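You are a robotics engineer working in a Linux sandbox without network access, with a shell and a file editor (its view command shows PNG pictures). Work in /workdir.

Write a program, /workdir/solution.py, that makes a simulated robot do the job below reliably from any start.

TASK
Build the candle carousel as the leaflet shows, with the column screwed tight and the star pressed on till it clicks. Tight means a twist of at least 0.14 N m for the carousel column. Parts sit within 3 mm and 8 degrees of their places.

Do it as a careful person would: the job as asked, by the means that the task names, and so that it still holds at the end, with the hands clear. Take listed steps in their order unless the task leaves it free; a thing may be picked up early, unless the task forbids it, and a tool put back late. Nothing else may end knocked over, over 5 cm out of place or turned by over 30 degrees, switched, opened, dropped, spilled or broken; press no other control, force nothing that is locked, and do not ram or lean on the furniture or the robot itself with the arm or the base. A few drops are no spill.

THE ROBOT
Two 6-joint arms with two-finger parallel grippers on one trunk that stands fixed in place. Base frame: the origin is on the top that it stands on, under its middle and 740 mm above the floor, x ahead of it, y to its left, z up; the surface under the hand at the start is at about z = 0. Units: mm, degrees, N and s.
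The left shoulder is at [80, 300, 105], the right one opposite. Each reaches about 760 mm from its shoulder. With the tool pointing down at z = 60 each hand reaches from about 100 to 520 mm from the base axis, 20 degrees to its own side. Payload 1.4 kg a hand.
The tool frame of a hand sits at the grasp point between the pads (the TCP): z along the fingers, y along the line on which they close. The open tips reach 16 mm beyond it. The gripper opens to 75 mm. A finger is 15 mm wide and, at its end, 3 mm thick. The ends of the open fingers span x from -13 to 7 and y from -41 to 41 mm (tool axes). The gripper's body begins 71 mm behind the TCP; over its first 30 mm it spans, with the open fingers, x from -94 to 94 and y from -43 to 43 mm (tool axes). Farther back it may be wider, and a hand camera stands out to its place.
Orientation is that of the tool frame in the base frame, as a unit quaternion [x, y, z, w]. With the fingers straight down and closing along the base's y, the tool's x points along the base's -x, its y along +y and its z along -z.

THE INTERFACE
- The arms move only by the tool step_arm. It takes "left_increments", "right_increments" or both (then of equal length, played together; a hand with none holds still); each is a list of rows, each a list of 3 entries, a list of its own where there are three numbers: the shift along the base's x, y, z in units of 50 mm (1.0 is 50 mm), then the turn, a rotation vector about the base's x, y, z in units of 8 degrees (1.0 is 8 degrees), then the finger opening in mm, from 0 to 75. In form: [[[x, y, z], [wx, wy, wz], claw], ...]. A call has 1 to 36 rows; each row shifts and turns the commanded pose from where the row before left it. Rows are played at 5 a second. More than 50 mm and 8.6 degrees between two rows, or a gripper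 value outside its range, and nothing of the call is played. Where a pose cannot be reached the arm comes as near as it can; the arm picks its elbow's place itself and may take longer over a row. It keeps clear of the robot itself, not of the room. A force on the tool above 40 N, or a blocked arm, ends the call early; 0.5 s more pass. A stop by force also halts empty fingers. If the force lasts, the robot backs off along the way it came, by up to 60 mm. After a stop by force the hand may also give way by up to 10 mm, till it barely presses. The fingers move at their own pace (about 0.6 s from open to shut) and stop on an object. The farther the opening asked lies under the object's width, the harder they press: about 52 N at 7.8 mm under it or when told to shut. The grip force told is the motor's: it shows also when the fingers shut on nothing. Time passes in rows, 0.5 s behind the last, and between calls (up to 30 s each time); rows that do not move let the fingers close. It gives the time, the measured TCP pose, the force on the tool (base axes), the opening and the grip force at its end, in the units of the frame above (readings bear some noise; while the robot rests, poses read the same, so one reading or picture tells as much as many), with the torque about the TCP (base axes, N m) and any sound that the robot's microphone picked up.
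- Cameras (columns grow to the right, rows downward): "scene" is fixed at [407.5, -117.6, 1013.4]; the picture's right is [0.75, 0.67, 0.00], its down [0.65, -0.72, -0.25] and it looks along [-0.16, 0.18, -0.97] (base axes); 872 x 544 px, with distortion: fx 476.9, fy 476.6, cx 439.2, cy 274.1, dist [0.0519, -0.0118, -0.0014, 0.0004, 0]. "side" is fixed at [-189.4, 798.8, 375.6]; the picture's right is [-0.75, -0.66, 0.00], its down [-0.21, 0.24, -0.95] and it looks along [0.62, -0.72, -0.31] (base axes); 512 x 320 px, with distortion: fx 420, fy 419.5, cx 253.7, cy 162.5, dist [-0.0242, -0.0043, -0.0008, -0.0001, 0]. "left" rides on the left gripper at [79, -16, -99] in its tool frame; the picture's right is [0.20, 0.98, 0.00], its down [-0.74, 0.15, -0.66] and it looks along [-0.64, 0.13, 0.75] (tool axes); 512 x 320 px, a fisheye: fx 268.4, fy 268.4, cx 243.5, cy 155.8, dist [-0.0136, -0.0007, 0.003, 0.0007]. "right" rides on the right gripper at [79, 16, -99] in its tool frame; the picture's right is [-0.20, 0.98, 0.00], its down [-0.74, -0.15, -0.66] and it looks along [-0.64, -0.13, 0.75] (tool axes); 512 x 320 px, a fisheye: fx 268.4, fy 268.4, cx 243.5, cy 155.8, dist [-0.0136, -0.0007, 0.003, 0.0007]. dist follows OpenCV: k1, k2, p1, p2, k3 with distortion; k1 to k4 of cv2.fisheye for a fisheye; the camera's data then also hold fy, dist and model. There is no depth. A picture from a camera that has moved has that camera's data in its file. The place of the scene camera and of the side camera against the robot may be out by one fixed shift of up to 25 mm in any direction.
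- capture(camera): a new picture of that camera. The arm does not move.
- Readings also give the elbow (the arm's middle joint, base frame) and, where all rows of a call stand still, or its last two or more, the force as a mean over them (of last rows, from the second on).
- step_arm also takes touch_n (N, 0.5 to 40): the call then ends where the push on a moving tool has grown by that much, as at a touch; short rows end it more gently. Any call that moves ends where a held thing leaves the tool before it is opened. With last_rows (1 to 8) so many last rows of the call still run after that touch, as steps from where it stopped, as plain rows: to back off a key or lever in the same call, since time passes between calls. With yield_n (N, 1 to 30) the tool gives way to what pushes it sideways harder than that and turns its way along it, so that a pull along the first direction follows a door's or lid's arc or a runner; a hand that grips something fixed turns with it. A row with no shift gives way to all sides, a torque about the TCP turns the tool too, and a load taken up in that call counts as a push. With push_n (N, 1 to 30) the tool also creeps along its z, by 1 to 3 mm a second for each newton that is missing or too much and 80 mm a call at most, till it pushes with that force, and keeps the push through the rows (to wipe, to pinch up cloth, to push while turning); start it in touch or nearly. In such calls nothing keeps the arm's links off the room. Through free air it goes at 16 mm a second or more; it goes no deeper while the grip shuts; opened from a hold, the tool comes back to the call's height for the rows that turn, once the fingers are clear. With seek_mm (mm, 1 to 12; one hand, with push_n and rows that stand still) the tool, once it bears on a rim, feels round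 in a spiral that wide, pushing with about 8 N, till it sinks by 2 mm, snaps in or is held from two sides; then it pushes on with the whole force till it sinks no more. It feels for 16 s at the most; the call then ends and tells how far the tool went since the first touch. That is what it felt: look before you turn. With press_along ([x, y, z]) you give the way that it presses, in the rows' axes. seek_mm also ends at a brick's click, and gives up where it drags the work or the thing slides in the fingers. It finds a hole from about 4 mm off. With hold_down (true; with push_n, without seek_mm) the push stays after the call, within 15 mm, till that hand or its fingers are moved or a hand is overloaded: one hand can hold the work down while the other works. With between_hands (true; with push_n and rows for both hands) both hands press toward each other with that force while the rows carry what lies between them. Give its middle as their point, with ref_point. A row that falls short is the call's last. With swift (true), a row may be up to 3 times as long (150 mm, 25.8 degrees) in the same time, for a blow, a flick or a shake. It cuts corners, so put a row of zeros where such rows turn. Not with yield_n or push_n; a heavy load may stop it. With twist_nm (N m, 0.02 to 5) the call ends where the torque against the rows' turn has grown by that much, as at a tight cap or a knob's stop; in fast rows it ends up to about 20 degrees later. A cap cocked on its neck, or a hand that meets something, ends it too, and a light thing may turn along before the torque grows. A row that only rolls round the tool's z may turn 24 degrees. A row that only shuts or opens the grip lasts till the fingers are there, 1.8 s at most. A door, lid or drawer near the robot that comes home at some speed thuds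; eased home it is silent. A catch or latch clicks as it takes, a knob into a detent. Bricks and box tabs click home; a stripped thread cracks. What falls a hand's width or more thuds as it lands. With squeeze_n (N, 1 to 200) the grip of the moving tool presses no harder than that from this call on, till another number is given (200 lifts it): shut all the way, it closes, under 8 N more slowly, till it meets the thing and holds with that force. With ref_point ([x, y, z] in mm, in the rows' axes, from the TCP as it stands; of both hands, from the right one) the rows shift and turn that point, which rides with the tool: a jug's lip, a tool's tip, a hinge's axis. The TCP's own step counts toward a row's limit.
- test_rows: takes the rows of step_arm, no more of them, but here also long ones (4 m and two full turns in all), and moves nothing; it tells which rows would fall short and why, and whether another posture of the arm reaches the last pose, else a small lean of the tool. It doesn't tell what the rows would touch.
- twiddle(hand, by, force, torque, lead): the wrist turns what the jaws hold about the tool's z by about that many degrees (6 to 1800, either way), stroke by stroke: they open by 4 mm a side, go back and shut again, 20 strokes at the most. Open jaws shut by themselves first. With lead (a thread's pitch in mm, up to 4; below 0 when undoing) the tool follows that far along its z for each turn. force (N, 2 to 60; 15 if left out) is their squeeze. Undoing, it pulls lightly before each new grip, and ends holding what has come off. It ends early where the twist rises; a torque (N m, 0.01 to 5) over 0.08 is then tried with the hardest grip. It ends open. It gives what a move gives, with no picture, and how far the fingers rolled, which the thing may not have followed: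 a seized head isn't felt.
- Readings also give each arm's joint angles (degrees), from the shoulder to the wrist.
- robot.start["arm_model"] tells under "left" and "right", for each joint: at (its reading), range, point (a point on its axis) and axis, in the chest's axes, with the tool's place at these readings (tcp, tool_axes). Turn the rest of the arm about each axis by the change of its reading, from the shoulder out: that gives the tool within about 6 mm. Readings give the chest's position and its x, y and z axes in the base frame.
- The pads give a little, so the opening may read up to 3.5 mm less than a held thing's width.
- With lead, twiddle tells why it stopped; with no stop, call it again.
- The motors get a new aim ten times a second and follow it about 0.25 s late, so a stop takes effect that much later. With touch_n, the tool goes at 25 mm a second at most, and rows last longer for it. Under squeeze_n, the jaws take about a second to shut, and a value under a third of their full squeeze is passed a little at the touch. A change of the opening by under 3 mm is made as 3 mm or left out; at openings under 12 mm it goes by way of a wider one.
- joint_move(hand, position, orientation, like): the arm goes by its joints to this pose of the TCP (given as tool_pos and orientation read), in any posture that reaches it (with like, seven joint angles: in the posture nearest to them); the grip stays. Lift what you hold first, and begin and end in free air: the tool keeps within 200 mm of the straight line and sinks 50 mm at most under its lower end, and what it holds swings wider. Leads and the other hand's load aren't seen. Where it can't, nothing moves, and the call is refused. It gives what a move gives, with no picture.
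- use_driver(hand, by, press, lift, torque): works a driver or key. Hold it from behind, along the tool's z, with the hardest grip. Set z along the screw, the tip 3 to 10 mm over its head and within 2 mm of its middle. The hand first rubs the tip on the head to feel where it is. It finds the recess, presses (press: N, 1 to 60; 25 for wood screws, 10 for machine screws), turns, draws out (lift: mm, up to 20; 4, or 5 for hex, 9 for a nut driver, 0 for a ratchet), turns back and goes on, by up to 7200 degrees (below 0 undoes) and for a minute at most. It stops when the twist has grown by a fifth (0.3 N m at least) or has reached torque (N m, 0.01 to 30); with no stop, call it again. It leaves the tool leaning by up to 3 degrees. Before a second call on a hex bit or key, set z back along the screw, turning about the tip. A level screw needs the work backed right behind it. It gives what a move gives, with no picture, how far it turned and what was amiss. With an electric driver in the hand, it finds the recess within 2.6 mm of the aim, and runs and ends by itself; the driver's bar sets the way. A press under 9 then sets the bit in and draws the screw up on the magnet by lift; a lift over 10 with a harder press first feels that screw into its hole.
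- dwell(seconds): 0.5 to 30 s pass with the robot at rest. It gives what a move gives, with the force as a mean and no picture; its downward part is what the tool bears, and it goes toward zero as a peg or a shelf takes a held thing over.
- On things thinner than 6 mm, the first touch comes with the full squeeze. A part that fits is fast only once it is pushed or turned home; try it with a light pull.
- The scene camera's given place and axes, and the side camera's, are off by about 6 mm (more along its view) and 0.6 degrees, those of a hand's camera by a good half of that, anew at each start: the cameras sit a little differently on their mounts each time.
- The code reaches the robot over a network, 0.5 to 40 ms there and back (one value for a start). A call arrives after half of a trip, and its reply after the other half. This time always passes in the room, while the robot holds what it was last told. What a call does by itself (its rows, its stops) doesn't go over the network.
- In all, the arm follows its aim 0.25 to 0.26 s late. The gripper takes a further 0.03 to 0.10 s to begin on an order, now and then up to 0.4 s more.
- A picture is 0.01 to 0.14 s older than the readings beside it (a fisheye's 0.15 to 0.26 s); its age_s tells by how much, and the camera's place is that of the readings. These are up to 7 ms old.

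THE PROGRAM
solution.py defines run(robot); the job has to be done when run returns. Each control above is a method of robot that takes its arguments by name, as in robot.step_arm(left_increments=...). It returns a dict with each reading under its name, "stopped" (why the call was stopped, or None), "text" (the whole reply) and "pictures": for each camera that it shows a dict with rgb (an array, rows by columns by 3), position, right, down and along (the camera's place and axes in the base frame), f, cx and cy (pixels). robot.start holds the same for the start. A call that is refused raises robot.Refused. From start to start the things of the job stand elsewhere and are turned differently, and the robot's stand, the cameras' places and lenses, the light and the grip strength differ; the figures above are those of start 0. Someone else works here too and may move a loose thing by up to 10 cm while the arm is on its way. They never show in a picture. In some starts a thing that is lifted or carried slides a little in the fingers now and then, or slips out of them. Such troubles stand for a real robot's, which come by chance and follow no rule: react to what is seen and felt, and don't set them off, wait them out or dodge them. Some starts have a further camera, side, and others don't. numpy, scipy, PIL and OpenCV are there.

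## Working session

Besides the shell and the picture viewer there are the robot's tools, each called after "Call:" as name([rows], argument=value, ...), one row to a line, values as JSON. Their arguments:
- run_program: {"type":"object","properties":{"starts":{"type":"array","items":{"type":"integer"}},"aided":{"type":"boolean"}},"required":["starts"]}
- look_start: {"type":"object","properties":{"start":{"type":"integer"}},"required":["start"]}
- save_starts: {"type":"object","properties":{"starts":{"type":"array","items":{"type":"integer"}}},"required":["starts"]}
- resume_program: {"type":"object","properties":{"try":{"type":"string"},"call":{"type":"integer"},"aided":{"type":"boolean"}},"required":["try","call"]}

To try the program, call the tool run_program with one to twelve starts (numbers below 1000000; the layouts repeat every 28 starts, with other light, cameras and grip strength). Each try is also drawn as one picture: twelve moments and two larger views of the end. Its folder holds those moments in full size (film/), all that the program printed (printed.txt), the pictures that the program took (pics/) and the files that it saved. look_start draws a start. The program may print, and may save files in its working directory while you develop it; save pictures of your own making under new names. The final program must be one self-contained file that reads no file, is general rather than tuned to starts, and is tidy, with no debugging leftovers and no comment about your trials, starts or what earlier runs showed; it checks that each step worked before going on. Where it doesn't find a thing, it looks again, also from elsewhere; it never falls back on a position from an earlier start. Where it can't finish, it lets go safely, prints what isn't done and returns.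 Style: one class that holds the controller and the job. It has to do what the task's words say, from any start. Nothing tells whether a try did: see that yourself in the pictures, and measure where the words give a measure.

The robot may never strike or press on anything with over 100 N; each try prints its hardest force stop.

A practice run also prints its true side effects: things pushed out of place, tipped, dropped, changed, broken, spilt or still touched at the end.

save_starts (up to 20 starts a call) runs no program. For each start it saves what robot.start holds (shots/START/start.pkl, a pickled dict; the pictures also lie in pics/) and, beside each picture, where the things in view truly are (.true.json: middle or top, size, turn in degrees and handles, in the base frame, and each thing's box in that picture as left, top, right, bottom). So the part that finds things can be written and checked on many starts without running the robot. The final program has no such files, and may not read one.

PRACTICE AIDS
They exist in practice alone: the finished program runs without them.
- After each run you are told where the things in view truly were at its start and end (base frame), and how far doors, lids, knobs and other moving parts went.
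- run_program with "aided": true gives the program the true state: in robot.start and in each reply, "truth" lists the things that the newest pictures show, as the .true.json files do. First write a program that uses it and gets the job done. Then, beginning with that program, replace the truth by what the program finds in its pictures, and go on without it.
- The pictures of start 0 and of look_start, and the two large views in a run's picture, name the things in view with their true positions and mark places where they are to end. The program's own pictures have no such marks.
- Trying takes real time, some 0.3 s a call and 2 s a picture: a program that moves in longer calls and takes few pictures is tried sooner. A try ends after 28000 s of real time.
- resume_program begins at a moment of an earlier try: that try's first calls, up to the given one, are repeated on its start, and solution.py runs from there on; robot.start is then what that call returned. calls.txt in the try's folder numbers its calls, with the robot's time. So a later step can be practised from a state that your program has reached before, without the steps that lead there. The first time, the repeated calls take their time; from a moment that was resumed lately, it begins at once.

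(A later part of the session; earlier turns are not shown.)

```bash
cd /workdir && cat src/f_job.py | tail -n +291
```

```text
            self.pick(hand, part, grip)
            if loose:
                self.lift(hand)
            if stop is None:
                return hand
            if loose:
                self.put_down(hand, stop[None])
            else:
                self.slide(hand, stop @ inv(part.local), 4, free=False)
                self.release(hand, seat.host)
                self.look([hand], part)
        raise RuntimeError(f"the {part.name} can't be brought to its place")

    # ------------------------------------------------------------ screwing and pressing

    def circle(self, hand, column, by, down=0.0, **options):
        """Takes the hand round the column's axis, bearing down a little."""
        T, t = self.pose(column), eased(int(abs(by) / 4.5) + 2)
        tools = frame(-np.outer(np.minimum(4 * t, 1) * down, UP)) @ T @ turn(by * t) @ inv(T) @ self.pose(hand)
        return self.follow(hand, self.angles(hand, tools), **options)

    def sweep(self, hand, column):
        """How far the hand can go round the column, to the left and to the right."""
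        T, turns = self.pose(column), np.arange(-120, 121, 5)
        tools = T @ turn(turns) @ inv(T) @ self.pose(hand)
        costs = self.strain(hand, tools[:, None], self.surroundings(hand, [column]), 45)
        blocked = np.r_[-125, turns[(costs > 3.5) | (self.angles(hand, tools)[:, 2] < 55)], 125]
        return blocked[blocked > 0].min() - 5, blocked[blocked < 0].max() + 5

    def centre(self, column):
        """The thread keeps the column upright in the middle of the dish; only its height is open."""
        column.local = frame(column.local[2, 3] * UP)
        self.loosen(column, (0.2, 0.2, 0.7, 0.2, 0.2, 0.01), afresh=True)

    def regrip(self, hand, column, grip, squeeze):
        """Lets the column go, goes back round it and takes it anew; returns the turn that is then free."""
        self.grip(hand, column.kind.width + 18)
        self.centre(column)
        self.loosen(self.dish, (1.5, 1.5, 0.05, 0.1, 0.1, 3))
        back, forth = self.sweep(hand, column)
        self.circle(hand, column, back - max(back - forth - 125, 0) / 2)
        self.look(self.hands, self.dish, column, search=[self.dish])
        inside_column = inv(self.pose(column)) @ self.pose(hand)
        grip = turn(angle(UP, grip[:3, 1], inside_column[:3, 1])) @ grip
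        self.trim(hand, self.angles(hand, self.pose(column) @ grip), PAD, np.diag(1 / np.array([1.5, 1.5, 3, 2, 2, 2])))
        self.grip(hand, 0, squeeze_n=squeeze)
        if not self.between_pads(hand, column):
            raise RuntimeError(f"the column is not in the {hand.name}")
        return min(-self.sweep(hand, column)[1], 125)

    def screw(self, hand, column):
        """Runs the column down its stud with a light grip, then tightens it till the twist is measured."""
        grip, hand.held = min(grips(column.kind)[:, 0], key=lambda T: norm(T[2, :3] - column.local[:3, 2])), None
        self.attach(column, self.dish, self.pose(column))
        for _ in range(30):
            free = self.regrip(hand, column, grip, 16)
            if column.local[2, 3] < 14.9:
                break
            self.circle(hand, column, -free, 4, free=False)
        for _ in range(6):
            self.grip(hand, 0, squeeze_n=36)
            twists = []
            for _ in range(int(free / 7)):
                self.circle(hand, column, -7, 6, free=False)
                twists.append(hand.torque[2])
                if len(twists) >= 5 and np.mean(twists[-5:]) > 0.2:
                    hand.held = column
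                    self.attach(column, hand, self.pose(column))
                    self.fastened.append(column)
                    return
            free = self.regrip(hand, column, grip, 36)
        raise RuntimeError("the column does not get tight")

    def click(self, hand, star):
        """Presses the star straight down, ever harder, till it clicks."""
        self.park(self.other(hand))
        self.grip(hand, 0, squeeze_n=200)
        self.press(hand, star.local[:3, 3], range(4, 37, 3), lambda: self.clicks)
        self.follow(hand, [hand.q], free=False)
        if self.clicks:
            self.fastened.append(star)

    # ------------------------------------------------------------ the job

    def vacant(self, part, host, places):
        """The places on a host that no other thing has taken; only the part's own if it is at one."""
        def at(thing, place):
            return norm((inv(self.pose(host) @ place) @ self.pose(thing))[:2, 3]) < 8 and not thing.lost

        others = [thing for thing in self.things
                  if thing.kind is part.kind and thing is not part and thing.parent is host]
        places = [place for place in places if not any(at(thing, place) for thing in others)]
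        return [place for place in places if at(part, place)] or places

    def seat_of(self, part):
        """A part's seat as the leaflet shows it: the yoke between the cups, the vanes and the star in line with it.

        The yoke had best point toward an arm, which can then take the star by its faces.
        """
        if part is self.column:
            return seat_on(self.dish, frame(18 * UP), 8, tilts=(50, 60, 66))
        if part in self.candles:
            cups = self.vacant(part, self.dish, frame([(x, y, 8) for x, y in CUPS]))
            distances = norm((self.pose(self.dish) @ cups)[:, :3, 3] - self.left.arm.points[0])
            return seat_on(self.dish, cups[distances.argmax()], 18)
        if part in self.bells:
            return seat_on(self.yoke, self.vacant(part, self.yoke, frame([(50.5, 0, 6.7), (-50.5, 0, 6.7)])), 11.3, 11)
        if part is self.yoke:
            bars, T = frame(100 * UP) @ turn((0, 90)), self.pose(self.column)
            slants = np.array([min(abs(wrap(angle(UP, bar[:3, 0], T[:3, 3] - hand.arm.points[0]), 180))
                                   for hand in self.hands) for bar in T @ bars])
            return seat_on(self.column, bars, 78, costs=(slants / 36) ** 6 - (slants.min() / 36) ** 6)
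        if part is self.star:
            bar = inv(self.pose(self.column)) @ self.place_of(self.yoke, self.yoke.seat)
            if part.kind is KINDS["star by its faces"]:
                return seat_on(self.column, frame(68.5 * UP) @ bar, 9.5, tilts=(35, 48, 74))
            spins = np.array([0, -15, 15, -30, 30])
            poses = frame(72 * UP) @ bar @ turn(spins)
            return seat_on(self.column, poses, 6, tilts=(-20, 80, 90), costs=abs(spins) / 25)
        height = 120 if part is self.collar else 142
        return seat_on(self.column, frame(height * UP), 178 - height)

    def mount(self, part):
        """Brings a part from wherever it is onto its seat, fastens it if it has to be, and lets it go."""
        host = self.seat_of(part).host
        for thing in (self.dish, host):
            if thing.lost:
                self.find(thing)
        hand = part.parent if part.parent in self.hands else None
        if not hand:
            self.find(part)
            if part is self.star:
                part.kind = KINDS["star by its faces" if part.parent is self.column else "star"]
                self.clicks *= part.parent is self.column
        seat = part.seat = self.seat_of(part)
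        if not part.parent and self.entered(part, seat):
            self.attach(part, seat.host, self.pose(part))
        if not self.fault(part):
            return
        hand = hand or self.fetch(part, seat)
        if self.entered(part, seat):
            self.stand_by(hand, seat, self.place_of(part, seat))
        else:
            self.come_over(hand, seat)
        self.insert(hand, seat)
        if part is self.column:
            self.screw(hand, part)
        if part.kind is KINDS["star by its faces"]:
            self.click(hand, part)
        self.release(hand, seat.host)
        if part is self.column:
            self.centre(part)
            seat.poses[0] = part.local
        else:
            self.loosen(part, (1, 1, 1.5, 1, 1, 3 * (part.kind.period > 15) + 0.01), afresh=True)
        self.loosen(self.dish, (2, 2, 0.05, 0.1, 0.1, 4))
        self.review(self.hands, seat.host, part)

    def fault(self, part):
        """What is wrong with a part, if anything."""
        if part.lost or not part.seat or part.parent is not part.seat.host or not self.entered(part, part.seat):
            return "is not mounted"
        if part in (self.column, self.star) and part not in self.fastened:
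            return "is not fast"
        misfit = inv(self.place_of(part, part.seat)) @ self.pose(part)
        if norm(misfit[:3, 3]) > 2.6 or (abs(rotvec(misfit[:3, :3])) > (6, 6, 4.5)).any():
            return "does not sit true"
        return None

    def back_off(self, put_down):
        """Frees the hands after some trouble. A part that has slipped out may be on its seat or on the table."""
        for hand in self.hands:
            part = hand.held
            if part and not self.between_pads(hand, part):
                hand.held, part.lost = None, True
                if norm(self.offset(part, part.seat)[:2]) < 20:
                    self.attach(part, part.seat.host, self.place_of(part, part.seat))
                else:
                    self.lay(part, frame((*self.pose(part)[:2, 3], 8)))
            if not hand.held and not hand.opening:
                self.grip(hand, min(hand.gap + 16, 75))
            if hand.held and not self.entered(part, part.seat):
                if self.pose(part)[2, 3] < 35:
                    with suppress(RuntimeError):
                        self.lift(hand)
                if put_down:
                    self.park(self.other(hand))
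                    self.put_down(hand, self.stops(part))

    def complete(self, part):
        """Works on a part till it sits as it should, or the attempts are used up."""
        self.worker, self.troubles = None, []
        while self.fault(part) and part.attempts < 9:
            part.attempts += 1
            try:
                if self.troubles:
                    self.back_off(len(self.troubles) % 2 == 0)
                self.mount(part)
            except Exception as trouble:
                print(f"{part.name}: {trouble}")
                self.troubles.append(self.worker)
        if self.fault(part) == "is not mounted" or any(hand.held for hand in self.hands):
            raise RuntimeError(f"the {part.name} can't be mounted")

    def inspect(self, parts):
        """Looks the carousel over from both sides."""
        for hand in self.hands:
            self.park(self.other(hand))
            if self.watch(hand, carry(self.pose(self.column), 90 * UP), (330, 380, 280), (22, 32, 12), without=parts):
                with suppress(RuntimeError):
                    self.review([hand], self.dish, *parts[::-1])

    def build(self):
        """Takes the leaflet's steps in their order, and puts right what a later step has upset."""
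        self.survey()
        self.candles.sort(key=lambda candle: self.pose(candle)[1, 3])
        begun = []
        for step in ([self.column], self.candles, [self.yoke], self.bells, [self.collar], [self.wheel], [self.star]):
            begun += step
            for part in step + begun:
                self.complete(part)
            if begun[-1] in (self.bells[-1], self.star):
                self.inspect(begun)
                for part in begun:
                    self.complete(part)

    def let_go(self, hand):
        """Leaves what a hand still holds on its seat or on the mat, and folds the arm away."""
        with suppress(Exception):
            self.back_off(True)
        with suppress(Exception):
            if hand.held:
                seat = hand.held.seat
                if not self.entered(hand.held, seat):
                    lowest = carry(self.pose(hand.held), hand.held.kind.body.skin)[:, 2].min()
                    self.slide(hand, frame((4 - lowest) * UP) @ self.pose(hand), free=False, touch_n=8)
                self.release(hand, seat.host if self.entered(hand.held, seat) else None)
        with suppress(Exception):
            self.park(hand)

    def run(self):
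        """Does the job, frees the hands whatever came of it, and tells what is not done."""
        try:
            self.build()
        except Exception as trouble:
            print(f"Stopped: {trouble}")
        for hand in self.hands:
            self.let_go(hand)
        faults = [f"the {part.name} {self.fault(part)}" for part in self.things if part.kind.hold and self.fault(part)]
        print("Not done: " + ", ".join(faults) if faults else "The carousel is built.")


def run(robot):
    CarouselBuilder(robot).run()
```

```bash
cd /workdir && cat src/e_find.py
```

```text
    # ------------------------------------------------------------ finding things

    def calibrate_eye(self, hand):
        """Finds how a camera sits on its hand from the edges of the fingers."""
        for opening in (28, 75):
            self.grip(hand, opening)
            view = self.view(hand.eye)
            shifts = grid(*[np.arange(-10, 10.1, 1.0)] * 3, [0], [0], [0])
            ratings = self.scan(view, hand, self.pose(hand), shifts) - 2e-4 * norm(shifts) ** 2
            start = np.zeros(len(self.covariance))
            start[hand.eye.slots[:3]] = -shifts[ratings.argmax(), :3] @ self.pose(hand)[:3, :3]
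            fit = self.refine([view], [hand], start, 3.0, 8)
            if fit.scores[hand.name] > 0.3:
                self.accept(fit)

    def beyond_mat(self, points):
        """How far points lie outside the mat's outline."""
        return (abs(carry(inv(self.pose(self.mat)), points)[..., :2]) - (400, 150)).max(-1)

    def leeway(self, thing):
        """How freely a thing can be raised and tilted where it is: most on the mat's edge or on another thing."""
        T, body = self.pose(thing), thing.kind.body
        if thing.parent:
            return np.array([1, 2, 2])
        if thing in (self.mat, self.leaflet):
            return np.array([0.02, 0.02, 0.02])
        skin = carry(T, body.skin)
        others = [carry(self.pose(other), other.kind.body.skin) for other in self.things
                  if other not in (thing, self.mat) and not other.parent and not other.lost]
        if thing.attempts > 1 and cKDTree(np.vstack(others)[:, :2]).query(skin[:, :2])[0].min() < 3:
            return np.array([5, 10, 10])
        beyond = self.beyond_mat(skin)
        if beyond.min() < 6 and beyond.max() > -6 and self.beyond_mat(carry(T, body.middle)) > -14:
            return np.array([3, 14, 14])
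        return np.array([0.3, 0.5, 0.5] if T[2, 2] > 0.9 else [1, 5, 5])

    def lay(self, thing, T, doubt=8):
        """Takes a thing as lying free, somewhere about a pose."""
        self.attach(thing, None, T)
        self.loosen(thing, (doubt, doubt, *self.leeway(thing), 12), carry(T, thing.kind.body.middle), afresh=True)

    def look(self, hands, *wanted, search=()):
        """Looks at some things and finds them again if they have shifted; fails if one isn't there.

        search: things that are likely to have shifted.
        """
        views = [self.view(hand.eye) for hand in hands]
        for thing in search:
            self.recover(views, thing, 4)
        for thing in self.observe(views, *wanted):
            if not self.recover(views, thing):
                thing.lost = True
                raise RuntimeError(f"the {thing.name} is not where it was")

    def recover(self, views, thing, doubt=12):
        """Looks for a thing close to its believed pose: slid in the fingers, turned on its seat or shifted."""
        covariance = self.covariance.copy()
        if thing.parent in self.hands:
            self.loosen(thing, (3, 0.3, 3, 1, 6, 3), PAD)
            pivot, axes = carry(inv(thing.local), PAD), self.pose(thing.parent)[:3, :3]
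            fit = self.regain(views, thing, (6, 1, 6, 1, 12, 5), pivot, axes)
        elif thing is self.column and thing.parent:
            return self.recover(views, self.dish, doubt) and not self.observe(views, thing)
        elif thing.parent:
            self.loosen(thing, (doubt / 12, doubt / 12, doubt / 12, 3, 3, 8))
            fit = self.regain(views, thing, (doubt / 4, doubt / 4, doubt / 4, 4, 4, doubt + 2), 10 * UP)
        else:
            self.loosen(thing, (4, 4, *self.leeway(thing) / 3, 3))
            fit = self.regain(views, thing, (doubt, doubt, *self.leeway(thing), 8), thing.kind.body.middle)
        least = CLEAR + 0.05 if thing.lost and thing.kind.hold else CLEAR - 0.02 if thing is self.dish else FAINT
        if fit.scores[thing.name] < least or fit.counts[thing.name] < 30:
            self.covariance = covariance
            return False
        self.accept(fit)
        return True

    def cover(self, view, thing, points, radius=None):
        """The pixels within the outline of some points of a thing, or within a radius of any of them."""
        local, mask = carry(inv(self.pose(view.eye)) @ self.pose(thing), points), np.zeros(view.open.shape, np.uint8)
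        local = local[local[:, 2] > 0.3 * norm(local)]
        pixels = project(view.picture, local).round().astype(np.int32)
        if radius:
            for pixel, distance in zip(pixels.tolist(), norm(local)):
                cv2.circle(mask, pixel, int(radius * view.picture["f"] / distance), 1, -1)
        elif len(pixels):
            cv2.fillConvexPoly(mask, cv2.convexHull(pixels), 1)
        return cv2.dilate(mask, np.ones((5, 5))) > 0

    def colours(self, view, thing):
        """Which pixels have which paint; those that another known thing covers tell nothing.

        A part that has been handled may have fallen into the dish, where brass shows only by its shading.
        """
        colours, known = paints(view.picture["rgb"]), ~view.open
        for other in self.things:
            if other.lost or self.mat in (thing, other) or self.rides_on(other, thing):
                continue
            skin = other.kind.body.skin
            if other is self.dish and thing.attempts > 1:
                shaded = np.clip(cv2.GaussianBlur(edge_maps(view.image).max(0), (0, 0), 2) * 5 - 0.5, 0, 1)
                colours["brass"] = np.where(self.cover(view, other, skin), shaded, colours["brass"])
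                if thing.kind.paint == "brass":
                    known |= self.cover(view, other, skin[(skin[:, 2] > 8.15) | (norm(skin) > 75)], 3)
            else:
                known |= self.cover(view, other, skin)
        return {name: np.where(known, 0.4, paint) for name, paint in colours.items()}

    def probes(self, thing, rest):
        """Points just inside a resting thing and what rides on it, and just round it: colour, points and weight."""
        dice, body = np.random.default_rng(0), thing.kind.body
        count = int(np.clip(body.radius, 40, 200))
        riders = [other for other in self.things if self.rides_on(other, thing)]
        skin = carry(rest, body.skin)
        walls, halo = ConvexHull(skin[:, :2]).equations, dice.choice(skin, count)
        gaps = dice.uniform(3, 3 + body.radius / 4, (count, 1))
        halo[:, :2] *= ((gaps - walls[:, 2]) / np.maximum(halo[:, :2] @ walls[:, :2].T, 1e-6)).min(1, keepdims=True)
        probes = [(thing.kind.paint, halo, -0.5)]
        for rider in riders:
            body = rider.kind.body
            points = dice.choice(body.skin[body.skin[:, 2] < 100], count)
            points += unit(body.middle - points) * dice.uniform(1, 1 + body.radius / 8, (count, 1))
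            placed = rest @ inv(self.pose(thing)) @ self.pose(rider)
            probes.append((rider.kind.paint, carry(placed, points), 1 / len(riders)))
        return probes

    def patches(self, view, thing):
        """The poses on the table at which a thing fills its colour best, with ratings."""
        kind, camera, colours = thing.kind, inv(self.pose(view.eye)), self.colours(view, thing)
        coloured = cv2.dilate(colours[kind.paint], np.ones((5, 5))) > 0.45
        step, turns = max(kind.body.radius / 25, 3), np.arange(0, 360, 15 if kind.period == 15 else 7.5)
        spots = grid(np.arange(100, 680, step), np.arange(-680, 681, step), [0])
        in_dish = (norm(spots - self.pose(self.dish)[:3, 3]) < 80) & (thing is not self.dish)
        spots[:, 2] = 7.5 if thing is self.mat else 8 * (self.beyond_mat(spots) < 0) + 8 * in_dish
        if thing is self.leaflet:
            spots, turns = spots[self.beyond_mat(spots) > 50], turns[abs(turns - 270) < 50]
        elif thing is not self.mat and view.eye is not self.scene:
            spots = spots[norm(carry(camera, spots)) < 560]
        found = []
        for tilt in kind.rests:
            rest = turn(tilt, (1, 0, 0)) @ frame(-kind.body.middle)
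            rest[2, 3] -= carry(rest, kind.body.skin)[:, 2].min()
            middles, probes = carry(camera, spots + carry(rest, kind.body.middle)), self.probes(thing, rest)
            painted = sample(coloured, project(view.picture, middles), False) | (kind.body.radius > 200)
            likely = spots[painted & (middles[:, 2] > 0)]
            poses, ratings = [], []
            for T in turn(turns[turns < (360 if tilt else kind.period)]):
                rating = -0.15 * (tilt != kind.rests[0] and thing.attempts < 2)
                if view.eye is not self.scene and kind.hold:
                    rating -= np.maximum(norm(carry(camera, likely)) - 350, 0) / 700
                for paint, points, weight in probes:
                    local = np.float32(likely[:, None] @ camera[:3, :3].T + carry(camera @ T, points))
                    rating += weight * sample(colours[paint], project(view.picture, local), 0.4).mean(1)
                poses.append(frame(likely) @ T @ rest)
                ratings.append(rating)
            poses, ratings = np.concatenate(poses), np.concatenate(ratings)
            marks = carry(poses, kind.body.middle + np.diag((0, 0, 20))[1:]).reshape(-1, 6)
            found += [(ratings[i], poses[i]) for i in peaks(ratings, marks, 30, max(3 * step, 18)) if ratings[i] > 0.2]
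        return found

    def sightings(self, view, thing):
        """The few patches of a thing's colour whose edges look most like it."""
        screens, reach = self.screens(view, np.zeros(len(self.covariance))), max(thing.kind.body.radius / 15, 3)
        changes = np.random.default_rng(0).normal(size=(4000, 6)) * (reach, reach, 1, 3, 3, 4)
        return sorted(self.patches(view, thing), key=lambda patch: -patch[0] - 1.5 * self.scan(
            view, thing, patch[1], changes, carry(patch[1], thing.kind.body.middle), screens).max())[:5]

    def hunt(self, view, thing):
        """Searches a picture for a thing anywhere on the table; tells whether it is there."""
        before, finds = (thing.parent, thing.local, self.covariance.copy()), []
        body, last, far = thing.kind.body, self.middle(thing), view.eye is self.scene
        for rating, T in self.sightings(view, thing):
            self.lay(thing, T, 40)
            reach = max(body.radius / 15, 3)
            fit = self.regain([view], thing, (reach, reach, *self.leeway(thing), 5), body.middle)
            score = fit.scores[thing.name] + 0.12 * (norm(carry(T, body.middle) - last) < 25)
            if score > (CLEAR if far else 0.57) and fit.counts[thing.name] > min(body.radius, 70):
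                finds.append((rating + 1.5 * score, T, fit))
        thing.parent, thing.local, self.covariance = before
        sure, T, fit = max(finds, key=lambda find: find[0], default=(0, None, None))
        if sure < (FAR_RATINGS.get(thing.name, 1.4) if far else 1.4):
            return False
        self.lay(thing, T, 40)
        self.accept(fit)
        thing.lost = False
        return True

    def shadow(self, picture, hand, q):
        """How far each pixel of the scene picture lies from an arm at some angles."""
        centres, radii = self.balls(hand, q)
        local, free = carry(inv(self.pose(self.scene)), centres), np.ones(picture["rgb"].shape[:2], np.uint8)
        for pixel, radius in zip(project(picture, local), (radii + 10) * picture["f"] / local[:, 2]):
            cv2.circle(free, pixel.round().astype(int).tolist(), int(radius), 0, -1)
        return np.minimum(cv2.distanceTransform(free, cv2.DIST_L2, 3), 25)

    def overview(self):
        """The scene camera's view, merged from pictures with the arms folded out of its way."""
        picture = dict(self.robot.start["pictures"]["scene"])
        spots = grid(range(120, 560, 20), range(-540, 541, 20), [10])
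        table = project(picture, carry(inv(self.pose(self.scene)), spots))
        free = np.zeros(picture["rgb"].shape[:2], np.float32)
        for _ in range(3):
            for hand in self.hands:
                folds = [self.folded(hand, outward) + lean * np.array([0, 1, 0, -1, 0, 0])
                         for outward, lean in ((15, 0), (-25, 0), (55, 0), (60, 30), (100, 30))]
                seen = [sample(np.maximum(free, self.shadow(picture, hand, q)), table, 0).sum() for q in folds]
                self.travel(hand, folds[np.argmax(seen)])
            rgb = self.robot.capture(camera="scene")["pictures"]["scene"]["rgb"]
            now = np.minimum(*[self.shadow(picture, hand, hand.q) for hand in self.hands])
            share = cv2.GaussianBlur(np.float32((now > free) | (free == 0)), (0, 0), 2)[..., None]
            picture["rgb"], free = np.uint8(picture["rgb"] * (1 - share) + rgb * share), np.maximum(free, now)
            if sample(free, table, 25).min() > 10:
                break
        view = self.view(self.scene, picture)
        view.open = free > 0
        return view

    def glance(self, hand, target):
        """Turns a hand's camera toward a point, staying above all that may stand on the table."""
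        bearing = angle(hand.arm.axes[0], np.array([1.0, 0, 0]), target - hand.arm.points[0])
        self.stand_off(hand, np.array([np.clip(bearing, -70, 70), -25, 100, 86, 90, 0]))

    def haunts(self, thing):
        """Places to look for a thing: where it was and below, where the scene camera sees its like, and all over."""
        last = self.middle(thing)
        for _ in range(2 * (last[2] > -100)):
            yield self.middle(thing)
        if last[2] > 60 and thing.attempts > 1:
            yield from [np.r_[last[:2], 20]] * 2
        view = self.overview()
        if self.hunt(view, thing):
            thing.lost = True
            yield from [self.middle(thing)] * 2
        yield from [carry(T, thing.kind.body.middle) for _, T in self.sightings(view, thing)][:3]
        yield from sorted(grid((200, 400), range(-480, 481, 160), [20]), key=lambda place: norm(place - last))

    def find(self, thing, high=False):
        """Gets a good look at a thing with a free hand's camera, wherever it has gone."""
        for attempt, target in enumerate(self.haunts(thing)):
            hand = min((hand for hand in self.hands if not hand.held),
                       key=lambda hand: abs(norm(target - hand.arm.points[0]) - 300 - 150 * (attempt % 2)))
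            self.park(self.other(hand))
            if high or not self.watch(hand, target, (230, 180, 290, 360), (45, 57, 33, 22), without=[thing]):
                self.glance(hand, target)
            views, fixed = [self.view(hand.eye)], thing.parent or not thing.kind.hold
            amiss = self.observe(views, thing if fixed else self.mat)
            if fixed and (not amiss or self.recover(views, thing, 25)):
                thing.lost = False
                return
            if thing.parent and attempt == 0:
                self.find(thing.parent)
            elif self.hunt(views[0], thing):
                return
        thing.lost = True
        raise RuntimeError(f"the {thing.name} can't be found")

    def align(self, hand):
        """Learns roughly where an arm truly points, from a first glance at the dish."""
        self.park(self.other(hand))
        self.glance(hand, self.pose(self.dish)[:3, 3])
        views = [self.view(hand.eye)]
        self.loosen(self.dish, (4, 4, *self.leeway(self.dish) / 3, 3))
        eye = (inv(self.pose(self.dish)) @ self.pose(hand.eye))[:3, 3]
        fit = self.regain(views, self.dish, (12, 12, 6, 3, 3, 3), eye)
        if fit.scores[self.dish.name] > CLEAR:
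            self.accept(fit)
            self.observe(views, self.dish)

    def calibrate_arm(self, hand):
        """Learns an arm's errors by looking at the dish from several sides."""
        self.park(self.other(hand))
        for distance, elevation, bearing in ((300, 45, 0), (230, 55, 60), (210, 25, -30), (210, 30, 30)):
            centre = self.pose(self.dish)[:3, 3]
            sight = rot(UP * (bearing + 90)) @ (centre - hand.arm.points[0])
            distances, elevations = (distance, distance + 40), (elevation, elevation - 12)
            if self.watch(hand, centre, distances, elevations, sight, without=[self.dish]):
                views = [self.view(hand.eye)]
                if self.observe(views, self.dish) and not self.recover(views, self.dish):
                    self.find(self.dish)

    def survey(self):
        """Raises the arms, finds everything on the table and ties the cameras and the arms to it.

        If a thing is missing, the small brass parts get a close look, as one may have been taken for another.
        """
        for hand in self.hands:
            self.follow(hand, hand.q + np.outer(np.linspace(0.25, 1, 4), (0, -18, 0, 0, 0, 0)))
            self.park(hand)
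            self.calibrate_eye(hand)
        view = self.overview()
        for thing in self.things:
            if thing.parent is None:
                self.hunt(view, thing)
        for thing in (self.mat, self.dish):
            if thing.lost:
                self.find(thing, high=True)
        for hand in self.hands:
            self.align(hand)
        if self.leaflet.lost:
            with suppress(RuntimeError):
                self.find(self.leaflet, high=True)
        self.find(self.column, high=True)
        for hand in self.hands:
            self.calibrate_arm(hand)
        missing = [thing for thing in self.things if thing.lost and thing is not self.leaflet]
        doubtful = [thing for thing in (self.wheel, self.yoke, self.star) if missing and not thing.lost]
        for thing in doubtful + missing:
            with suppress(RuntimeError):
                self.find(thing)
```

```bash
cd /workdir && cat show.sh; cat mk.sh; cat final.sh; for r in runs/038_*; do echo == $r; grep '!!\|leant' $r/log.txt | cut -c1-150 | head -20; done
```

```text
#!/bin/bash
# show.sh RUN_startS from to [width]
awk -v a=$2 -v b=$3 '$1>=a && $1<=b' /workdir/runs/$1/log.txt | sed 's/\.0\([] ,]\)/\1/g; s/  */ /g' | cut -c1-${4:-200}
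#!/bin/bash
cd /workdir; cat src/[a-f]_*.py dev/devhooks.py dev/$1.py > solution.py; python -m py_compile solution.py
#!/bin/bash
cd /workdir; cat src/[a-f]_*.py > solution.py; python -m py_compile solution.py
== runs/038_start112
 317   107    !! RuntimeError('the column does not get tight') 
== runs/038_start113
 420   129    !! RuntimeError('the left hand was held up: stopped in row 6 (left hand): the held thing left the tool; the commanded pose is now the me
== runs/038_start115
 553   161   !! RuntimeError('no grip brings the yoke to its place') 
 580   183    !! RuntimeError('the left hand was held up: out of reach') 
 581   184    !! RuntimeError('the left hand was held up: out of reach') 
 582   184    !! RuntimeError('the left hand was held up: out of reach') 
 583   185    !! RuntimeError('the left hand was held up: out of reach') 
 584   185    !! RuntimeError('the left hand was held up: out of reach') 
 585   186    !! RuntimeError('the left hand was held up: out of reach') 
 586   186    !! RuntimeError('the left hand was held up: out of reach') 
 587   187    !! RuntimeError('the left hand was held up: out of reach') 
== runs/038_start121
== runs/038_start123
 150   133    !! RuntimeError("the yoke can't be found") 
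 555   282    !! RuntimeError("the yoke can't be found") 
 872   363    !! RuntimeError('the right hand has missed the star') 
== runs/038_start124
== runs/038_start126
== runs/038_start129
 388   114    !! RuntimeError('the dish is not where it was') 
 488   139    !! RuntimeError('the left hand was held up: None') 
== runs/038_start130
== runs/038_start131
 739   216    !! RuntimeError("out of the left hand's reach") 
 743   217    !! RuntimeError("out of the left hand's reach") 
 747   218    !! RuntimeError("out of the left hand's reach") 
 751   218    !! RuntimeError("out of the left hand's reach") 
 755   219    !! RuntimeError("out of the left hand's reach") 
 759   220    !! RuntimeError("out of the left hand's reach") 
 763   220    !! RuntimeError("out of the left hand's reach") 
 767   221    !! RuntimeError("out of the left hand's reach") 
 771   222    !! RuntimeError("out of the left hand's reach") 
== runs/038_start132
 480   146    !! RuntimeError('something is in the way of the left hand') 
== runs/038_start136
```

```bash
cd /workdir && cat dev/devhooks.py; cat dev/t_all.py; cat dev/off.py
```

```text
# ================= development only =================
import os, pickle, time, traceback, sys
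np.set_printoptions(precision=2, suppress=True, linewidth=200)
TRUE = {'carousel dish':'dish','carousel column':'column','chime bell':'bell','carousel collar':'collar','bell yoke':'yoke','vane wheel':'wheel','top star':'star','short red candle':'candle','candle rack':'rack','blue prep board':'mat','carousel leaflet':'leaflet'}
class Spy:
    def __init__(s, robot, dev): s.r=robot; s.start=robot.start; s.dev=dev; s.Refused=robot.Refused; s.n=0; s.truth=robot.start.get('truth'); s.time=0
    def __getattr__(s, name):
        f=getattr(s.r,name)
        def call(**kw):
            rep=f(**kw); s.n+=1; s.last=rep; s.time=rep.get('time',s.time)
            if rep.get('truth'): s.truth=rep['truth']
            if name!='capture':
                odd=[l for l in rep['text'].split('\n') if l and not l.startswith(('time','left_','right_','chest','truth')) and 'allow a turn' not in l]
                if odd or rep['stopped']: s.dev.log('  reply',[l.replace('; the commanded pose is now the measured one','') for l in odd] or rep['stopped'])
            return rep
        return call
class Dev(CarouselBuilder):
    def __init__(s, robot):
        s.f=open('log.txt','w'); s.depth=0; s.shots=0; os.makedirs('ov',exist_ok=True); s.views=None
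        super().__init__(Spy(robot,s))
    def log(s,*a):
        print(f'{s.robot.n:4d} {time.process_time():5.0f}',' '*s.depth,*a,file=s.f,flush=True)
    def true(s,*names):
        return [(t['name'].split()[-1],t['centre'],t['yaw'],t['tilt']) for t in s.robot.truth or [] if TRUE.get(t['name']) in names]
    def seed(s, noise=0):
        used=[]
        for t in sorted(s.robot.start['truth'],key=lambda t:t['name']!='blue prep board'):
            if t['name'] not in TRUE or TRUE[t['name']]=='candle': continue
            k=TRUE[t['name']]; R=rot([0,0,t['yaw']])
            if k=='star' or t['tilt']>60: R=R@rot([t['tilt'],0,0])
            elif t['tilt']>2:
                M=s.pose(s.mat); c=carry(inv(M),t['centre']); i=np.argmax(abs(c[:2])-(400,150)); out=M[:3,i]*np.sign(c[i])
                if k=='yoke' and t['tilt']<10: out=R[:,0]*np.sign(R[:,0]@out)
                R=rot(np.cross(UP,out)*t['tilt'])@R
            T=frame(np.array(t['centre'])-R[:,2]*t['size'][2]/2,R)
            th=[x for x in s.things if x.kind is KINDS[k] and x.lost][0]; th.lost=False; s.lay(th,T)
    def view(s,eye,picture=None):
        v=super().view(eye,picture); v.n=s.robot.n; return v
    def refine(s,views,nodes,*a,**k):
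        fit=super().refine(views,nodes,*a,**k); fit.views=views; fit.nodes=nodes; s.fits.append(fit) if hasattr(s,'fits') else None; return fit
    def draw(s,views,tag=''):
        for v in views:
            z=2; im=cv2.resize(v.picture['rgb'][:,:,::-1],None,fx=z,fy=z,interpolation=cv2.INTER_CUBIC); cam=s.pose(v.eye); sc=s.screens(v,np.zeros(len(s.covariance)))
            for n in s.things+([v.eye.parent] if tag=='f' else []):
                P,_=s.edges(v,cam,n,s.pose(n),sc,4)
                for u in project(v.picture,carry(inv(cam),P)): cv2.circle(im,tuple(np.round(((u+.5)*z-.5)*8).astype(int).tolist()),6,(255,0,255) if n.parent not in s.hands else (0,255,0),-1,cv2.LINE_AA,3)
            cv2.imwrite(f'ov/{v.n:04d}{v.eye.name[0]}.jpg',im if v.eye.name=='scene' else im[::-1,::-1],[1,85])
    def calibrate_eye(s,hand):
        s.fits=[]; super().calibrate_eye(hand); s.draw(s.fits[-1].views,'f')
        s.log('eye',hand.side,np.array([f.scores[hand.name] for f in s.fits]),hand.eye.local[:3,3]-MOUNTS[hand.side][:3,3])
    def trim(s,hand,goal,point,weights,tries=8):
        e=lambda: weights@jacobian(hand.arm,hand.q,carry(forward(hand.arm,hand.q)[0],point))@(goal-hand.q)
        e0=e(); n=s.robot.n; r=super().trim(hand,goal,point,weights,tries); s.log('trim',e0.round(1),'->',e().round(1) if r else '',s.robot.n-n); return r
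    def tell(s,part):
        seat=part.seat; M=inv(s.place_of(part,seat))@s.pose(part); s.log('offset',M[:3,3].round(1),'rot',rotvec(M[:3,:3]).round(1),'F',part.parent.force if part.parent in s.hands else '',s.true(part.name.split()[0])[:2] if part.kind is not KINDS['candle'] else '')
    def snap(s,op,views,*things):
        if not hasattr(s.robot.r,'capture'): return
        os.makedirs('st',exist_ok=True); k=0
        while os.path.exists(name:=f"st/{s.robot.n:04d}_{k}_{op}_{things[-1].name.replace(' ','')}.pkl"): k+=1
        s.dump(name,dict(op=op,views=[(v.eye,v.picture,None if v.open.all() else v.open) for v in views],things=things,truth=s.robot.truth))
    def hunt(s,view,thing):
        s.snap('hunt',[view],thing); s.fits=[]; r=super().hunt(view,thing); s.draw([view])
        s.log('hunt',thing.name,view.eye.name,r,np.array([f.scores[thing.name] for f in s.fits]).reshape(-1,4).max(1),s.where(thing)); return r
    def where(s,thing):
        T=s.pose(thing); c=carry(T,thing.kind.body.middle); tr=s.true(thing.name.split()[0])
        return f'{c.round()} yaw {np.degrees(np.arctan2(T[1,0],T[0,0])):.0f} tilt {np.degrees(np.arccos(T[2,2])):.0f}'+(f' TRUE {min(tr,key=lambda t:norm(c-t[1]))[1:]}' if tr else '')
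    def recover(s,views,thing,doubt=12):
        if thing is s.column and thing.parent is s.dish:
            r=super().recover(views,thing,doubt); s.log('recover column via dish',r); return r
        s.snap('recover',views,thing); s.fits=[]; T=s.pose(thing); r=super().recover(views,thing,doubt); s.draw(views); M=inv(T)@s.pose(thing)
        s.log('recover',thing.name,r,np.array([f.scores[thing.name] for f in s.fits]),int(s.fits[0].counts[thing.name]),'moved',M[:3,3].round(1),rotvec(M[:3,:3]).round(1)); return r
    def observe(s,views,*wanted):
        s.snap('observe',views,*wanted); s.fits=[]; r=super().observe(views,*wanted); f=s.fits[0]; s.draw(views)
        s.log('look',' '.join(f"{n}:{f.scores[n]:.2f}/{int(f.counts[n])}" for n in f.scores if f.counts[n] and (n in [w.name for w in wanted] or f.scores[n]<.4)),f'sur {f.surprise:.0f}',*(['AMISS']+[t.name for t in r] if r else []))
        if wanted[-1].seat and s.offset(wanted[-1],wanted[-1].seat)[:2].__abs__().max()<15 and wanted[-1].parent is not None and len(wanted)>1: s.tell(wanted[-1])
        return r
    def complete(s,part):
        if s.fault(part): s.checkpoint(part.name.replace(' ','')+f'_{part.attempts}')
        return super().complete(part)
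    def plan(s,part,seat):
        h,g,stop=super().plan(part,seat); s.log('plan',part.name,h.side,'tilt',round(np.degrees(np.arccos(-g[2,2]))*np.sign(-g[2,0])),'stop',None if stop is None else (stop[:3,3].round(),stop[:3,2].round(1))); return h,g,stop
    def take_over(s,hand,part):
        try: super().take_over(hand,part)
        finally: s.log('grip',part.name,'gap',hand.gap,'pad in part',carry(inv(part.local),PAD).round(1))
def traced(name):
    f=getattr(Dev,name)
    def g(s,*a,**k):
        s.log('>',name,*[x.name for x in a if hasattr(x,'name')]); s.depth+=1
        try: return f(s,*a,**k)
        except Exception as e:
            if not getattr(e,'told',0): s.log('!!',repr(e),'' if isinstance(e,RuntimeError) else traceback.format_exc()[-900:]); e.told=1
            raise
        finally: s.depth-=1
    setattr(Dev,name,g)
for n in 'pick put_down come_over enter lower release calibrate_arm screw click mount find overview back_off lift inspect survey'.split():
    if hasattr(Dev,n): traced(n)
def logged_follow(s,hand,path,extra=0.0,free=True,**k):
    q0=hand.q.copy(); fr=hand.lag.copy()
    try: return CarouselBuilder.follow(s,hand,path,extra,free,**k)
    finally:
        if getattr(s,'moves',None) is None: s.moves=open('moves.txt','w')
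        print(s.robot.n,hand.side[0],len(path),'want',np.array(path[-1])-q0,'miss',hand.q-path[-1],'b',fr[:,0]+fr[:,1]*hand.loads,'f',fr[:,2],'ex',np.max(extra),file=s.moves,flush=True)
Dev.follow=logged_follow
def checkpoint(s,tag,**kw):
    if not hasattr(s.robot.r,'capture'): return
    s.dump(f'state_{tag}.pkl',kw); s.log('CHECKPOINT',tag,'call',s.robot.n)
def dump(s,name,kw):
    names={id(v):k for k,v in KINDS.items()}
    class P(pickle.Pickler):
        def persistent_id(self,o): return names.get(id(o))
    with open(name,'wb') as f: P(f).dump(({k:v for k,v in s.__dict__.items() if k not in('robot','f','moves','fits','views','survey','checkpoint')},kw,s.robot.n))
def restore(robot,path):
    class U(pickle.Unpickler):
        def persistent_load(self,k): return KINDS[k]
    s=Dev.__new__(Dev); d,kw,n=U(open(path,'rb')).load(); s.__dict__.update(dict(clicks=0,worker=None,dice=np.random.default_rng(0)),**d); s.troubles=s.troubles if isinstance(d.get('troubles'),list) else []; [t.__dict__.setdefault('misses',0) for t in s.things]; s.f=open('log.txt','w'); os.makedirs('ov',exist_ok=True); s.robot=Spy(robot,s); s.robot.n=n; s.depth=0
    return s,kw
Dev.checkpoint=checkpoint; Dev.dump=dump
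def logged_route(s,hand,goal):
    r=CarouselBuilder.route(s,hand,goal)
    if r is None: s.log('ROUTE',hand.q.round(),goal.round(),s.clearance(hand,np.array([hand.q,goal]),s.surroundings(hand),load=s.load(hand)),s.pose(hand)[:3,3].round(),s.pose(s.other(hand))[:3,3].round())
    return r
Dev.route=logged_route
def logged_circle(s,hand,column,by,down=0.0,**k):
    r=CarouselBuilder.circle(s,hand,column,by,down,**k)
    if down: s.log('circle',round(by),'Tz',hand.torque[2],'z',round(column.local[2,3],1),[t[2] for t in s.true('column','dish')])
    return r
Dev.circle=logged_circle
def run(robot):
    s=Dev(robot); s.run()
    s.log('END',[(t.name,s.fault(t)) for t in s.things if t.kind.hold and s.fault(t)])
import os; os.environ["OPENBLAS_NUM_THREADS"]="1"
import sys,json,os,glob; sys.path.insert(0,'/workdir')
exec(''.join(open(f).read() for f in sorted(glob.glob('/workdir/src/[a-f]_*.py')))+open('/workdir/dev/devhooks.py').read())
os.chdir('/workdir/tmp')
class Rb: start={}; Refused=Exception
def load(run,tag):
    s,kw=restore(Rb(),glob.glob(f'/workdir/runs/{run}*')[0]+f'/state_{tag}.pkl'); s.f=sys.stdout; return s
def snap(path):
    s,kw=restore(Rb(),path); s.f=sys.stdout; s.robot.truth=kw['truth']; views=[]
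    for eye,pic,op in kw['views']:
        v=s.view(eye,pic); views.append(v)
        if op is not None: v.open=op
    return s,views,kw['things']
def snaps(run,pat='*'): return sorted(glob.glob(f'/workdir/runs/{run}*/st/{pat}*'))
```

```bash
cd /workdir && for r in runs/038_*; do echo == $r; grep 'circle' $r/log.txt | awk '{ $2=""; print }' | sed 's/circle //; s/  */ /g' | cut -c1-60 | tail -7 | tr '\n' '|' ; echo; done; grep -c circle runs/038_start112/log.txt; grep 'circle' runs/038_start112/log.txt | awk '{ $2=""; print }' | sed 's/circle //; s/  */ /g' | cut -c1-60 | tr '\n' '|'
```

```text
== runs/038_start112
378 -7 Tz 0.23 z 14.5 [-92.0, -76.0]|379 -7 Tz 0.21 z 14.5 [-92.0, -76.0]|380 -7 Tz 0.11 z 14.5 [-92.0, -76.0]|381 -7 Tz 0.24 z 14.5 [-92.0, -76.0]|382 -7 Tz 0.19 z 14.5 [-92.0, -77.0]|383 -7 Tz 0.19 z 14.5 [-92.0, -77.0]|384 -7 Tz 0.3 z 14.5 [-92.0, -77.0]|
== runs/038_start113
181 -120 Tz 0.0 z 15.0 [89.0, -63.0]|190 -7 Tz 0.08 z 14.7 [89.0, -69.0]|191 -7 Tz 0.08 z 14.7 [89.0, -75.0]|192 -7 Tz 0.24 z 14.7 [89.0, -81.0]|193 -7 Tz 0.22 z 14.7 [89.0, -86.0]|194 -7 Tz 0.32 z 14.7 [89.0, -92.0]|195 -7 Tz 0.33 z 14.7 [89.0, -92.0]|
== runs/038_start115
316 -7 Tz 0.16 z 14.5 [-120.0, -89.0]|327 -7 Tz 0.13 z 14.4 [-120.0, -89.0]|328 -7 Tz 0.12 z 14.4 [-120.0, -89.0]|329 -7 Tz 0.26 z 14.4 [-120.0, -89.0]|330 -7 Tz 0.19 z 14.4 [-120.0, -90.0]|331 -7 Tz 0.3 z 14.4 [-121.0, -90.0]|332 -7 Tz 0.14 z 14.4 [-121.0, -90.0]|
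== runs/038_start121
209 -120 Tz 0.0 z 15.4 [-90.0, 55.0]|216 -120 Tz 0.15 z 15.0 [-90.0, -63.0]|226 -7 Tz 0.15 z 14.5 [-90.0, -70.0]|227 -7 Tz 0.29 z 14.5 [-90.0, -74.0]|228 -7 Tz 0.28 z 14.5 [-90.0, -74.0]|229 -7 Tz 0.23 z 14.5 [-90.0, -75.0]|230 -7 Tz 0.3 z 14.5 [-90.0, -75.0]|
== runs/038_start123
277 -7 Tz 0.06 z 14.7 [-22.0, -36.0]|278 -7 Tz 0.14 z 14.7 [-22.0, -43.0]|279 -7 Tz 0.13 z 14.7 [-22.0, -49.0]|280 -7 Tz 0.2 z 14.7 [-22.0, -56.0]|281 -7 Tz 0.15 z 14.7 [-22.0, -62.0]|282 -7 Tz 0.26 z 14.7 [-22.0, -62.0]|283 -7 Tz 0.34 z 14.7 [-22.0, -62.0]|
== runs/038_start124
209 -7 Tz 0.06 z 14.8 [-88.0, -32.0]|210 -7 Tz 0.06 z 14.8 [-88.0, -39.0]|211 -7 Tz 0.12 z 14.8 [-88.0, -45.0]|212 -7 Tz 0.14 z 14.8 [-88.0, -51.0]|213 -7 Tz 0.25 z 14.8 [-88.0, -56.0]|214 -7 Tz 0.34 z 14.8 [-88.0, -57.0]|215 -7 Tz 0.24 z 14.8 [-88.0, -57.0]|
== runs/038_start126
184 -120 Tz 0.11 z 15.1 [99.0, -87.0]|192 -7 Tz 0.2 z 14.7 [99.0, -92.0]|193 -7 Tz 0.11 z 14.7 [99.0, -95.0]|194 -7 Tz 0.15 z 14.7 [99.0, -98.0]|195 -7 Tz 0.13 z 14.7 [99.0, -98.0]|196 -7 Tz 0.28 z 14.7 [99.0, -98.0]|197 -7 Tz 0.38 z 14.7 [99.0, -98.0]|
== runs/038_start129
184 -7 Tz 0.11 z 14.5 [-90.0, -77.0]|185 -7 Tz 0.16 z 14.5 [-90.0, -79.0]|186 -7 Tz 0.19 z 14.5 [-90.0, -84.0]|187 -7 Tz 0.21 z 14.5 [-90.0, -87.0]|188 -7 Tz 0.23 z 14.5 [-90.0, -87.0]|189 -7 Tz 0.21 z 14.5 [-90.0, -87.0]|190 -7 Tz 0.36 z 14.5 [-90.0, -87.0]|
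== runs/038_start130
212 -120 Tz 0.05 z 15.1 [163.0, -53.0]|220 -7 Tz 0.13 z 14.6 [163.0, -58.0]|221 -7 Tz 0.23 z 14.6 [163.0, -63.0]|222 -7 Tz 0.19 z 14.6 [163.0, -69.0]|223 -7 Tz 0.27 z 14.6 [163.0, -69.0]|224 -7 Tz 0.16 z 14.6 [162.0, -69.0]|225 -7 Tz 0.18 z 14.6 [162.0, -69.0]|
== runs/038_start131
239 -7 Tz 0.11 z 14.6 [9.0, -70.0]|240 -7 Tz 0.18 z 14.6 [9.0, -76.0]|241 -7 Tz 0.16 z 14.6 [9.0, -82.0]|242 -7 Tz 0.27 z 14.6 [9.0, -85.0]|243 -7 Tz 0.15 z 14.6 [9.0, -85.0]|244 -7 Tz 0.21 z 14.6 [9.0, -85.0]|245 -7 Tz 0.24 z 14.6 [9.0, -85.0]|
== runs/038_start132
232 -7 Tz 0.04 z 14.4 [96.0, -43.0]|233 -7 Tz 0.07 z 14.4 [96.0, -50.0]|234 -7 Tz 0.18 z 14.4 [96.0, -56.0]|235 -7 Tz 0.19 z 14.4 [96.0, -62.0]|236 -7 Tz 0.14 z 14.4 [96.0, -68.0]|237 -7 Tz 0.29 z 14.4 [96.0, -70.0]|238 -7 Tz 0.3 z 14.4 [96.0, -70.0]|
== runs/038_start136
291 -7 Tz 0.04 z 14.3 [67.0, -69.0]|292 -7 Tz 0.16 z 14.3 [67.0, -69.0]|293 -7 Tz 0.19 z 14.3 [67.0, -69.0]|294 -7 Tz 0.2 z 14.3 [67.0, -69.0]|295 -7 Tz 0.21 z 14.3 [67.0, -69.0]|296 -7 Tz 0.12 z 14.3 [67.0, -69.0]|297 -7 Tz 0.33 z 14.3 [67.0, -69.0]|
108
117 -105 Tz 0.03 z 18.2 [-77.0, -166.0]|125 -105 Tz 0.02 z 17.9 [-77.0, 89.0]|133 -105 Tz 0.02 z 17.6 [-77.0, -16.0]|141 -100 Tz -0.03 z 17.2 [-77.0, -115.0]|149 -105 Tz -0.05 z 16.9 [-77.0, 139.0]|156 -105 Tz 0.01 z 16.5 [-78.0, 34.0]|164 -105 Tz -0.02 z 16.3 [-78.0, -71.0]|171 -105 Tz -0.06 z 15.8 [-78.0, -175.0]|179 -105 Tz -0.02 z 15.5 [-78.0, 82.0]|187 -105 Tz -0.06 z 15.0 [-78.0, -22.0]|195 -7 Tz 0.02 z 14.7 [-78.0, -30.0]|196 -7 Tz 0.08 z 14.7 [-78.0, -37.0]|197 -7 Tz 0.15 z 14.7 [-78.0, -45.0]|198 -7 Tz 0.09 z 14.7 [-78.0, -51.0]|199 -7 Tz 0.13 z 14.7 [-78.0, -58.0]|200 -7 Tz 0.23 z 14.7 [-78.0, -62.0]|201 -7 Tz 0.13 z 14.7 [-78.0, -62.0]|202 -7 Tz 0.17 z 14.7 [-78.0, -62.0]|203 -7 Tz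 0.2 z 14.7 [-78.0, -62.0]|204 -7 Tz 0.02 z 14.7 [-78.0, -62.0]|205 -7 Tz 0.13 z 14.7 [-78.0, -62.0]|206 -7 Tz 0.17 z 14.7 [-78.0, -62.0]|207 -7 Tz 0.1 z 14.7 [-78.0, -62.0]|208 -7 Tz 0.08 z 14.7 [-78.0, -62.0]|209 -7 Tz 0.12 z 14.7 [-78.0, -62.0]|219 -7 Tz 0.15 z 14.6 [-78.0, -62.0]|220 -7 Tz 0.13 z 14.6 [-78.0, -62.0]|221 -7 Tz 0.11 z 14.6 [-78.0, -62.0]|222 -7 Tz 0.27 z 14.6 [-78.0, -62.0]|223 -7 Tz 0.16 z 14.6 [-78.0, -62.0]|224 -7 Tz 0.21 z 14.6 [-78.0, -62.0]|225 -7 Tz 0.17 z 14.6 [-78.0, -62.0]|226 -7 Tz 0.06 z 14.6 [-78.0, -62.0]|227 -7 Tz 0.04 z 14.6 [-78.0, -62.0]|228 -7 Tz 0.22 z 14.6 [-78.0, -62.0]|229 -7 Tz 0.11 z 14.6 [-78.0, -62.0]|230 -7 Tz 0.2 z 14.6 [-78.0, -62.0]|231 -7 Tz 0.06 z 14.6 [-78.0, -62.0]|232 -7 Tz 0.03 z 14.6 [-78.0, -62.0]|233 -7 Tz 0.03 z 14.6 [-78.0, -62.0]|243 -7 Tz 0.14 z 14.5 [-78.0, -62.0]|244 -7 Tz 0.21 z 14.5 [-78.0, -62.0]|245 -7 Tz 0.2 z 14.5 [-78.0, -62.0]|246 -7 Tz 0.14 z 14.5 [-78.0, -62.0]|247 -7 Tz 0.17 z 14.5 [-78.0, -62.0]|248 -7 Tz 0.16 z 14.5 [-78.0, -62.0]|249 -7 Tz 0.27 z 14.5 [-78.0, -62.0]|250 -7 Tz 0.18 z 14.5 [-78.0, -62.0]|251 -7 Tz 0.12 z 14.5 [-78.0, -62.0]|252 -7 Tz 0.15 z 14.5 [-78.0, -62.0]|253 -7 Tz 0.15 z 14.5 [-79.0, -63.0]|254 -7 Tz 0.03 z 14.5 [-79.0, -63.0]|255 -7 Tz 0.11 z 14.5 [-79.0, -63.0]|256 -7 Tz 0.11 z 14.5 [-79.0, -63.0]|257 -7 Tz 0.05 z 14.5 [-79.0, -63.0]|268 -7 Tz 0.1 z 14.6 [-79.0, -63.0]|269 -7 Tz 0.17 z 14.6 [-79.0, -63.0]|270 -7 Tz 0.08 z 14.6 [-79.0, -63.0]|271 -7 Tz 0.18 z 14.6 [-79.0, -63.0]|272 -7 Tz 0.2 z 14.6 [-79.0, -63.0]|273 -7 Tz 0.12 z 14.6 [-79.0, -63.0]|274 -7 Tz 0.21 z 14.6 [-79.0, -63.0]|275 -7 Tz 0.09 z 14.6 [-79.0, -63.0]|276 -7 Tz 0.13 z 14.6 [-79.0, -63.0]|277 -7 Tz 0.13 z 14.6 [-79.0, -63.0]|278 -7 Tz 0.19 z 14.6 [-79.0, -64.0]|279 -7 Tz 0.05 z 14.6 [-79.0, -64.0]|280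 -7 Tz 0.03 z 14.6 [-81.0, -66.0]|281 -7 Tz 0.03 z 14.6 [-85.0, -70.0]|282 -7 Tz 0.1 z 14.6 [-91.0, -76.0]|298 -7 Tz 0.2 z 14.4 [-91.0, -76.0]|299 -7 Tz 0.26 z 14.4 [-91.0, -76.0]|300 -7 Tz 0.2 z 14.4 [-91.0, -76.0]|301 -7 Tz 0.03 z 14.4 [-91.0, -76.0]|302 -7 Tz 0.17 z 14.4 [-91.0, -76.0]|303 -7 Tz 0.14 z 14.4 [-91.0, -76.0]|304 -7 Tz 0.09 z 14.4 [-91.0, -76.0]|305 -7 Tz 0.17 z 14.4 [-91.0, -76.0]|306 -7 Tz 0.23 z 14.4 [-91.0, -76.0]|307 -7 Tz 0.12 z 14.4 [-91.0, -76.0]|308 -7 Tz 0.13 z 14.4 [-91.0, -76.0]|309 -7 Tz 0.15 z 14.4 [-91.0, -76.0]|350 -7 Tz 0.19 z 14.5 [-92.0, -76.0]|351 -7 Tz 0.07 z 14.5 [-92.0, -76.0]|352 -7 Tz 0.16 z 14.5 [-92.0, -76.0]|353 -7 Tz 0.28 z 14.5 [-92.0, -76.0]|354 -7 Tz 0.13 z 14.5 [-92.0, -76.0]|355 -7 Tz 0.1 z 14.5 [-92.0, -76.0]|356 -7 Tz 0.28 z 14.5 [-92.0, -76.0]|357 -7 Tz 0.06 z 14.5 [-92.0, -76.0]|358 -7 Tz 0.13 z 14.5 [-92.0, -76.0]|359 -7 Tz 0.22 z 14.5 [-92.0, -76.0]|360 -7 Tz 0.11 z 14.5 [-92.0, -76.0]|361 -7 Tz 0.1 z 14.5 [-92.0, -76.0]|362 -7 Tz 0.16 z 14.5 [-92.0, -76.0]|363 -7 Tz 0.12 z 14.5 [-92.0, -76.0]|364 -7 Tz 0.14 z 14.5 [-92.0, -76.0]|365 -7 Tz 0.12 z 14.5 [-92.0, -76.0]|366 -7 Tz 0.12 z 14.5 [-92.0, -76.0]|376 -7 Tz 0.13 z 14.5 [-92.0, -76.0]|377 -7 Tz 0.16 z 14.5 [-92.0, -76.0]|378 -7 Tz 0.23 z 14.5 [-92.0, -76.0]|379 -7 Tz 0.21 z 14.5 [-92.0, -76.0]|380 -7 Tz 0.11 z 14.5 [-92.0, -76.0]|381 -7 Tz 0.24 z 14.5 [-92.0, -76.0]|382 -7 Tz 0.19 z 14.5 [-92.0, -77.0]|383 -7 Tz 0.19 z 14.5 [-92.0, -77.0]|384 -7 Tz 0.3 z 14.5 [-92.0, -77.0]|
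```

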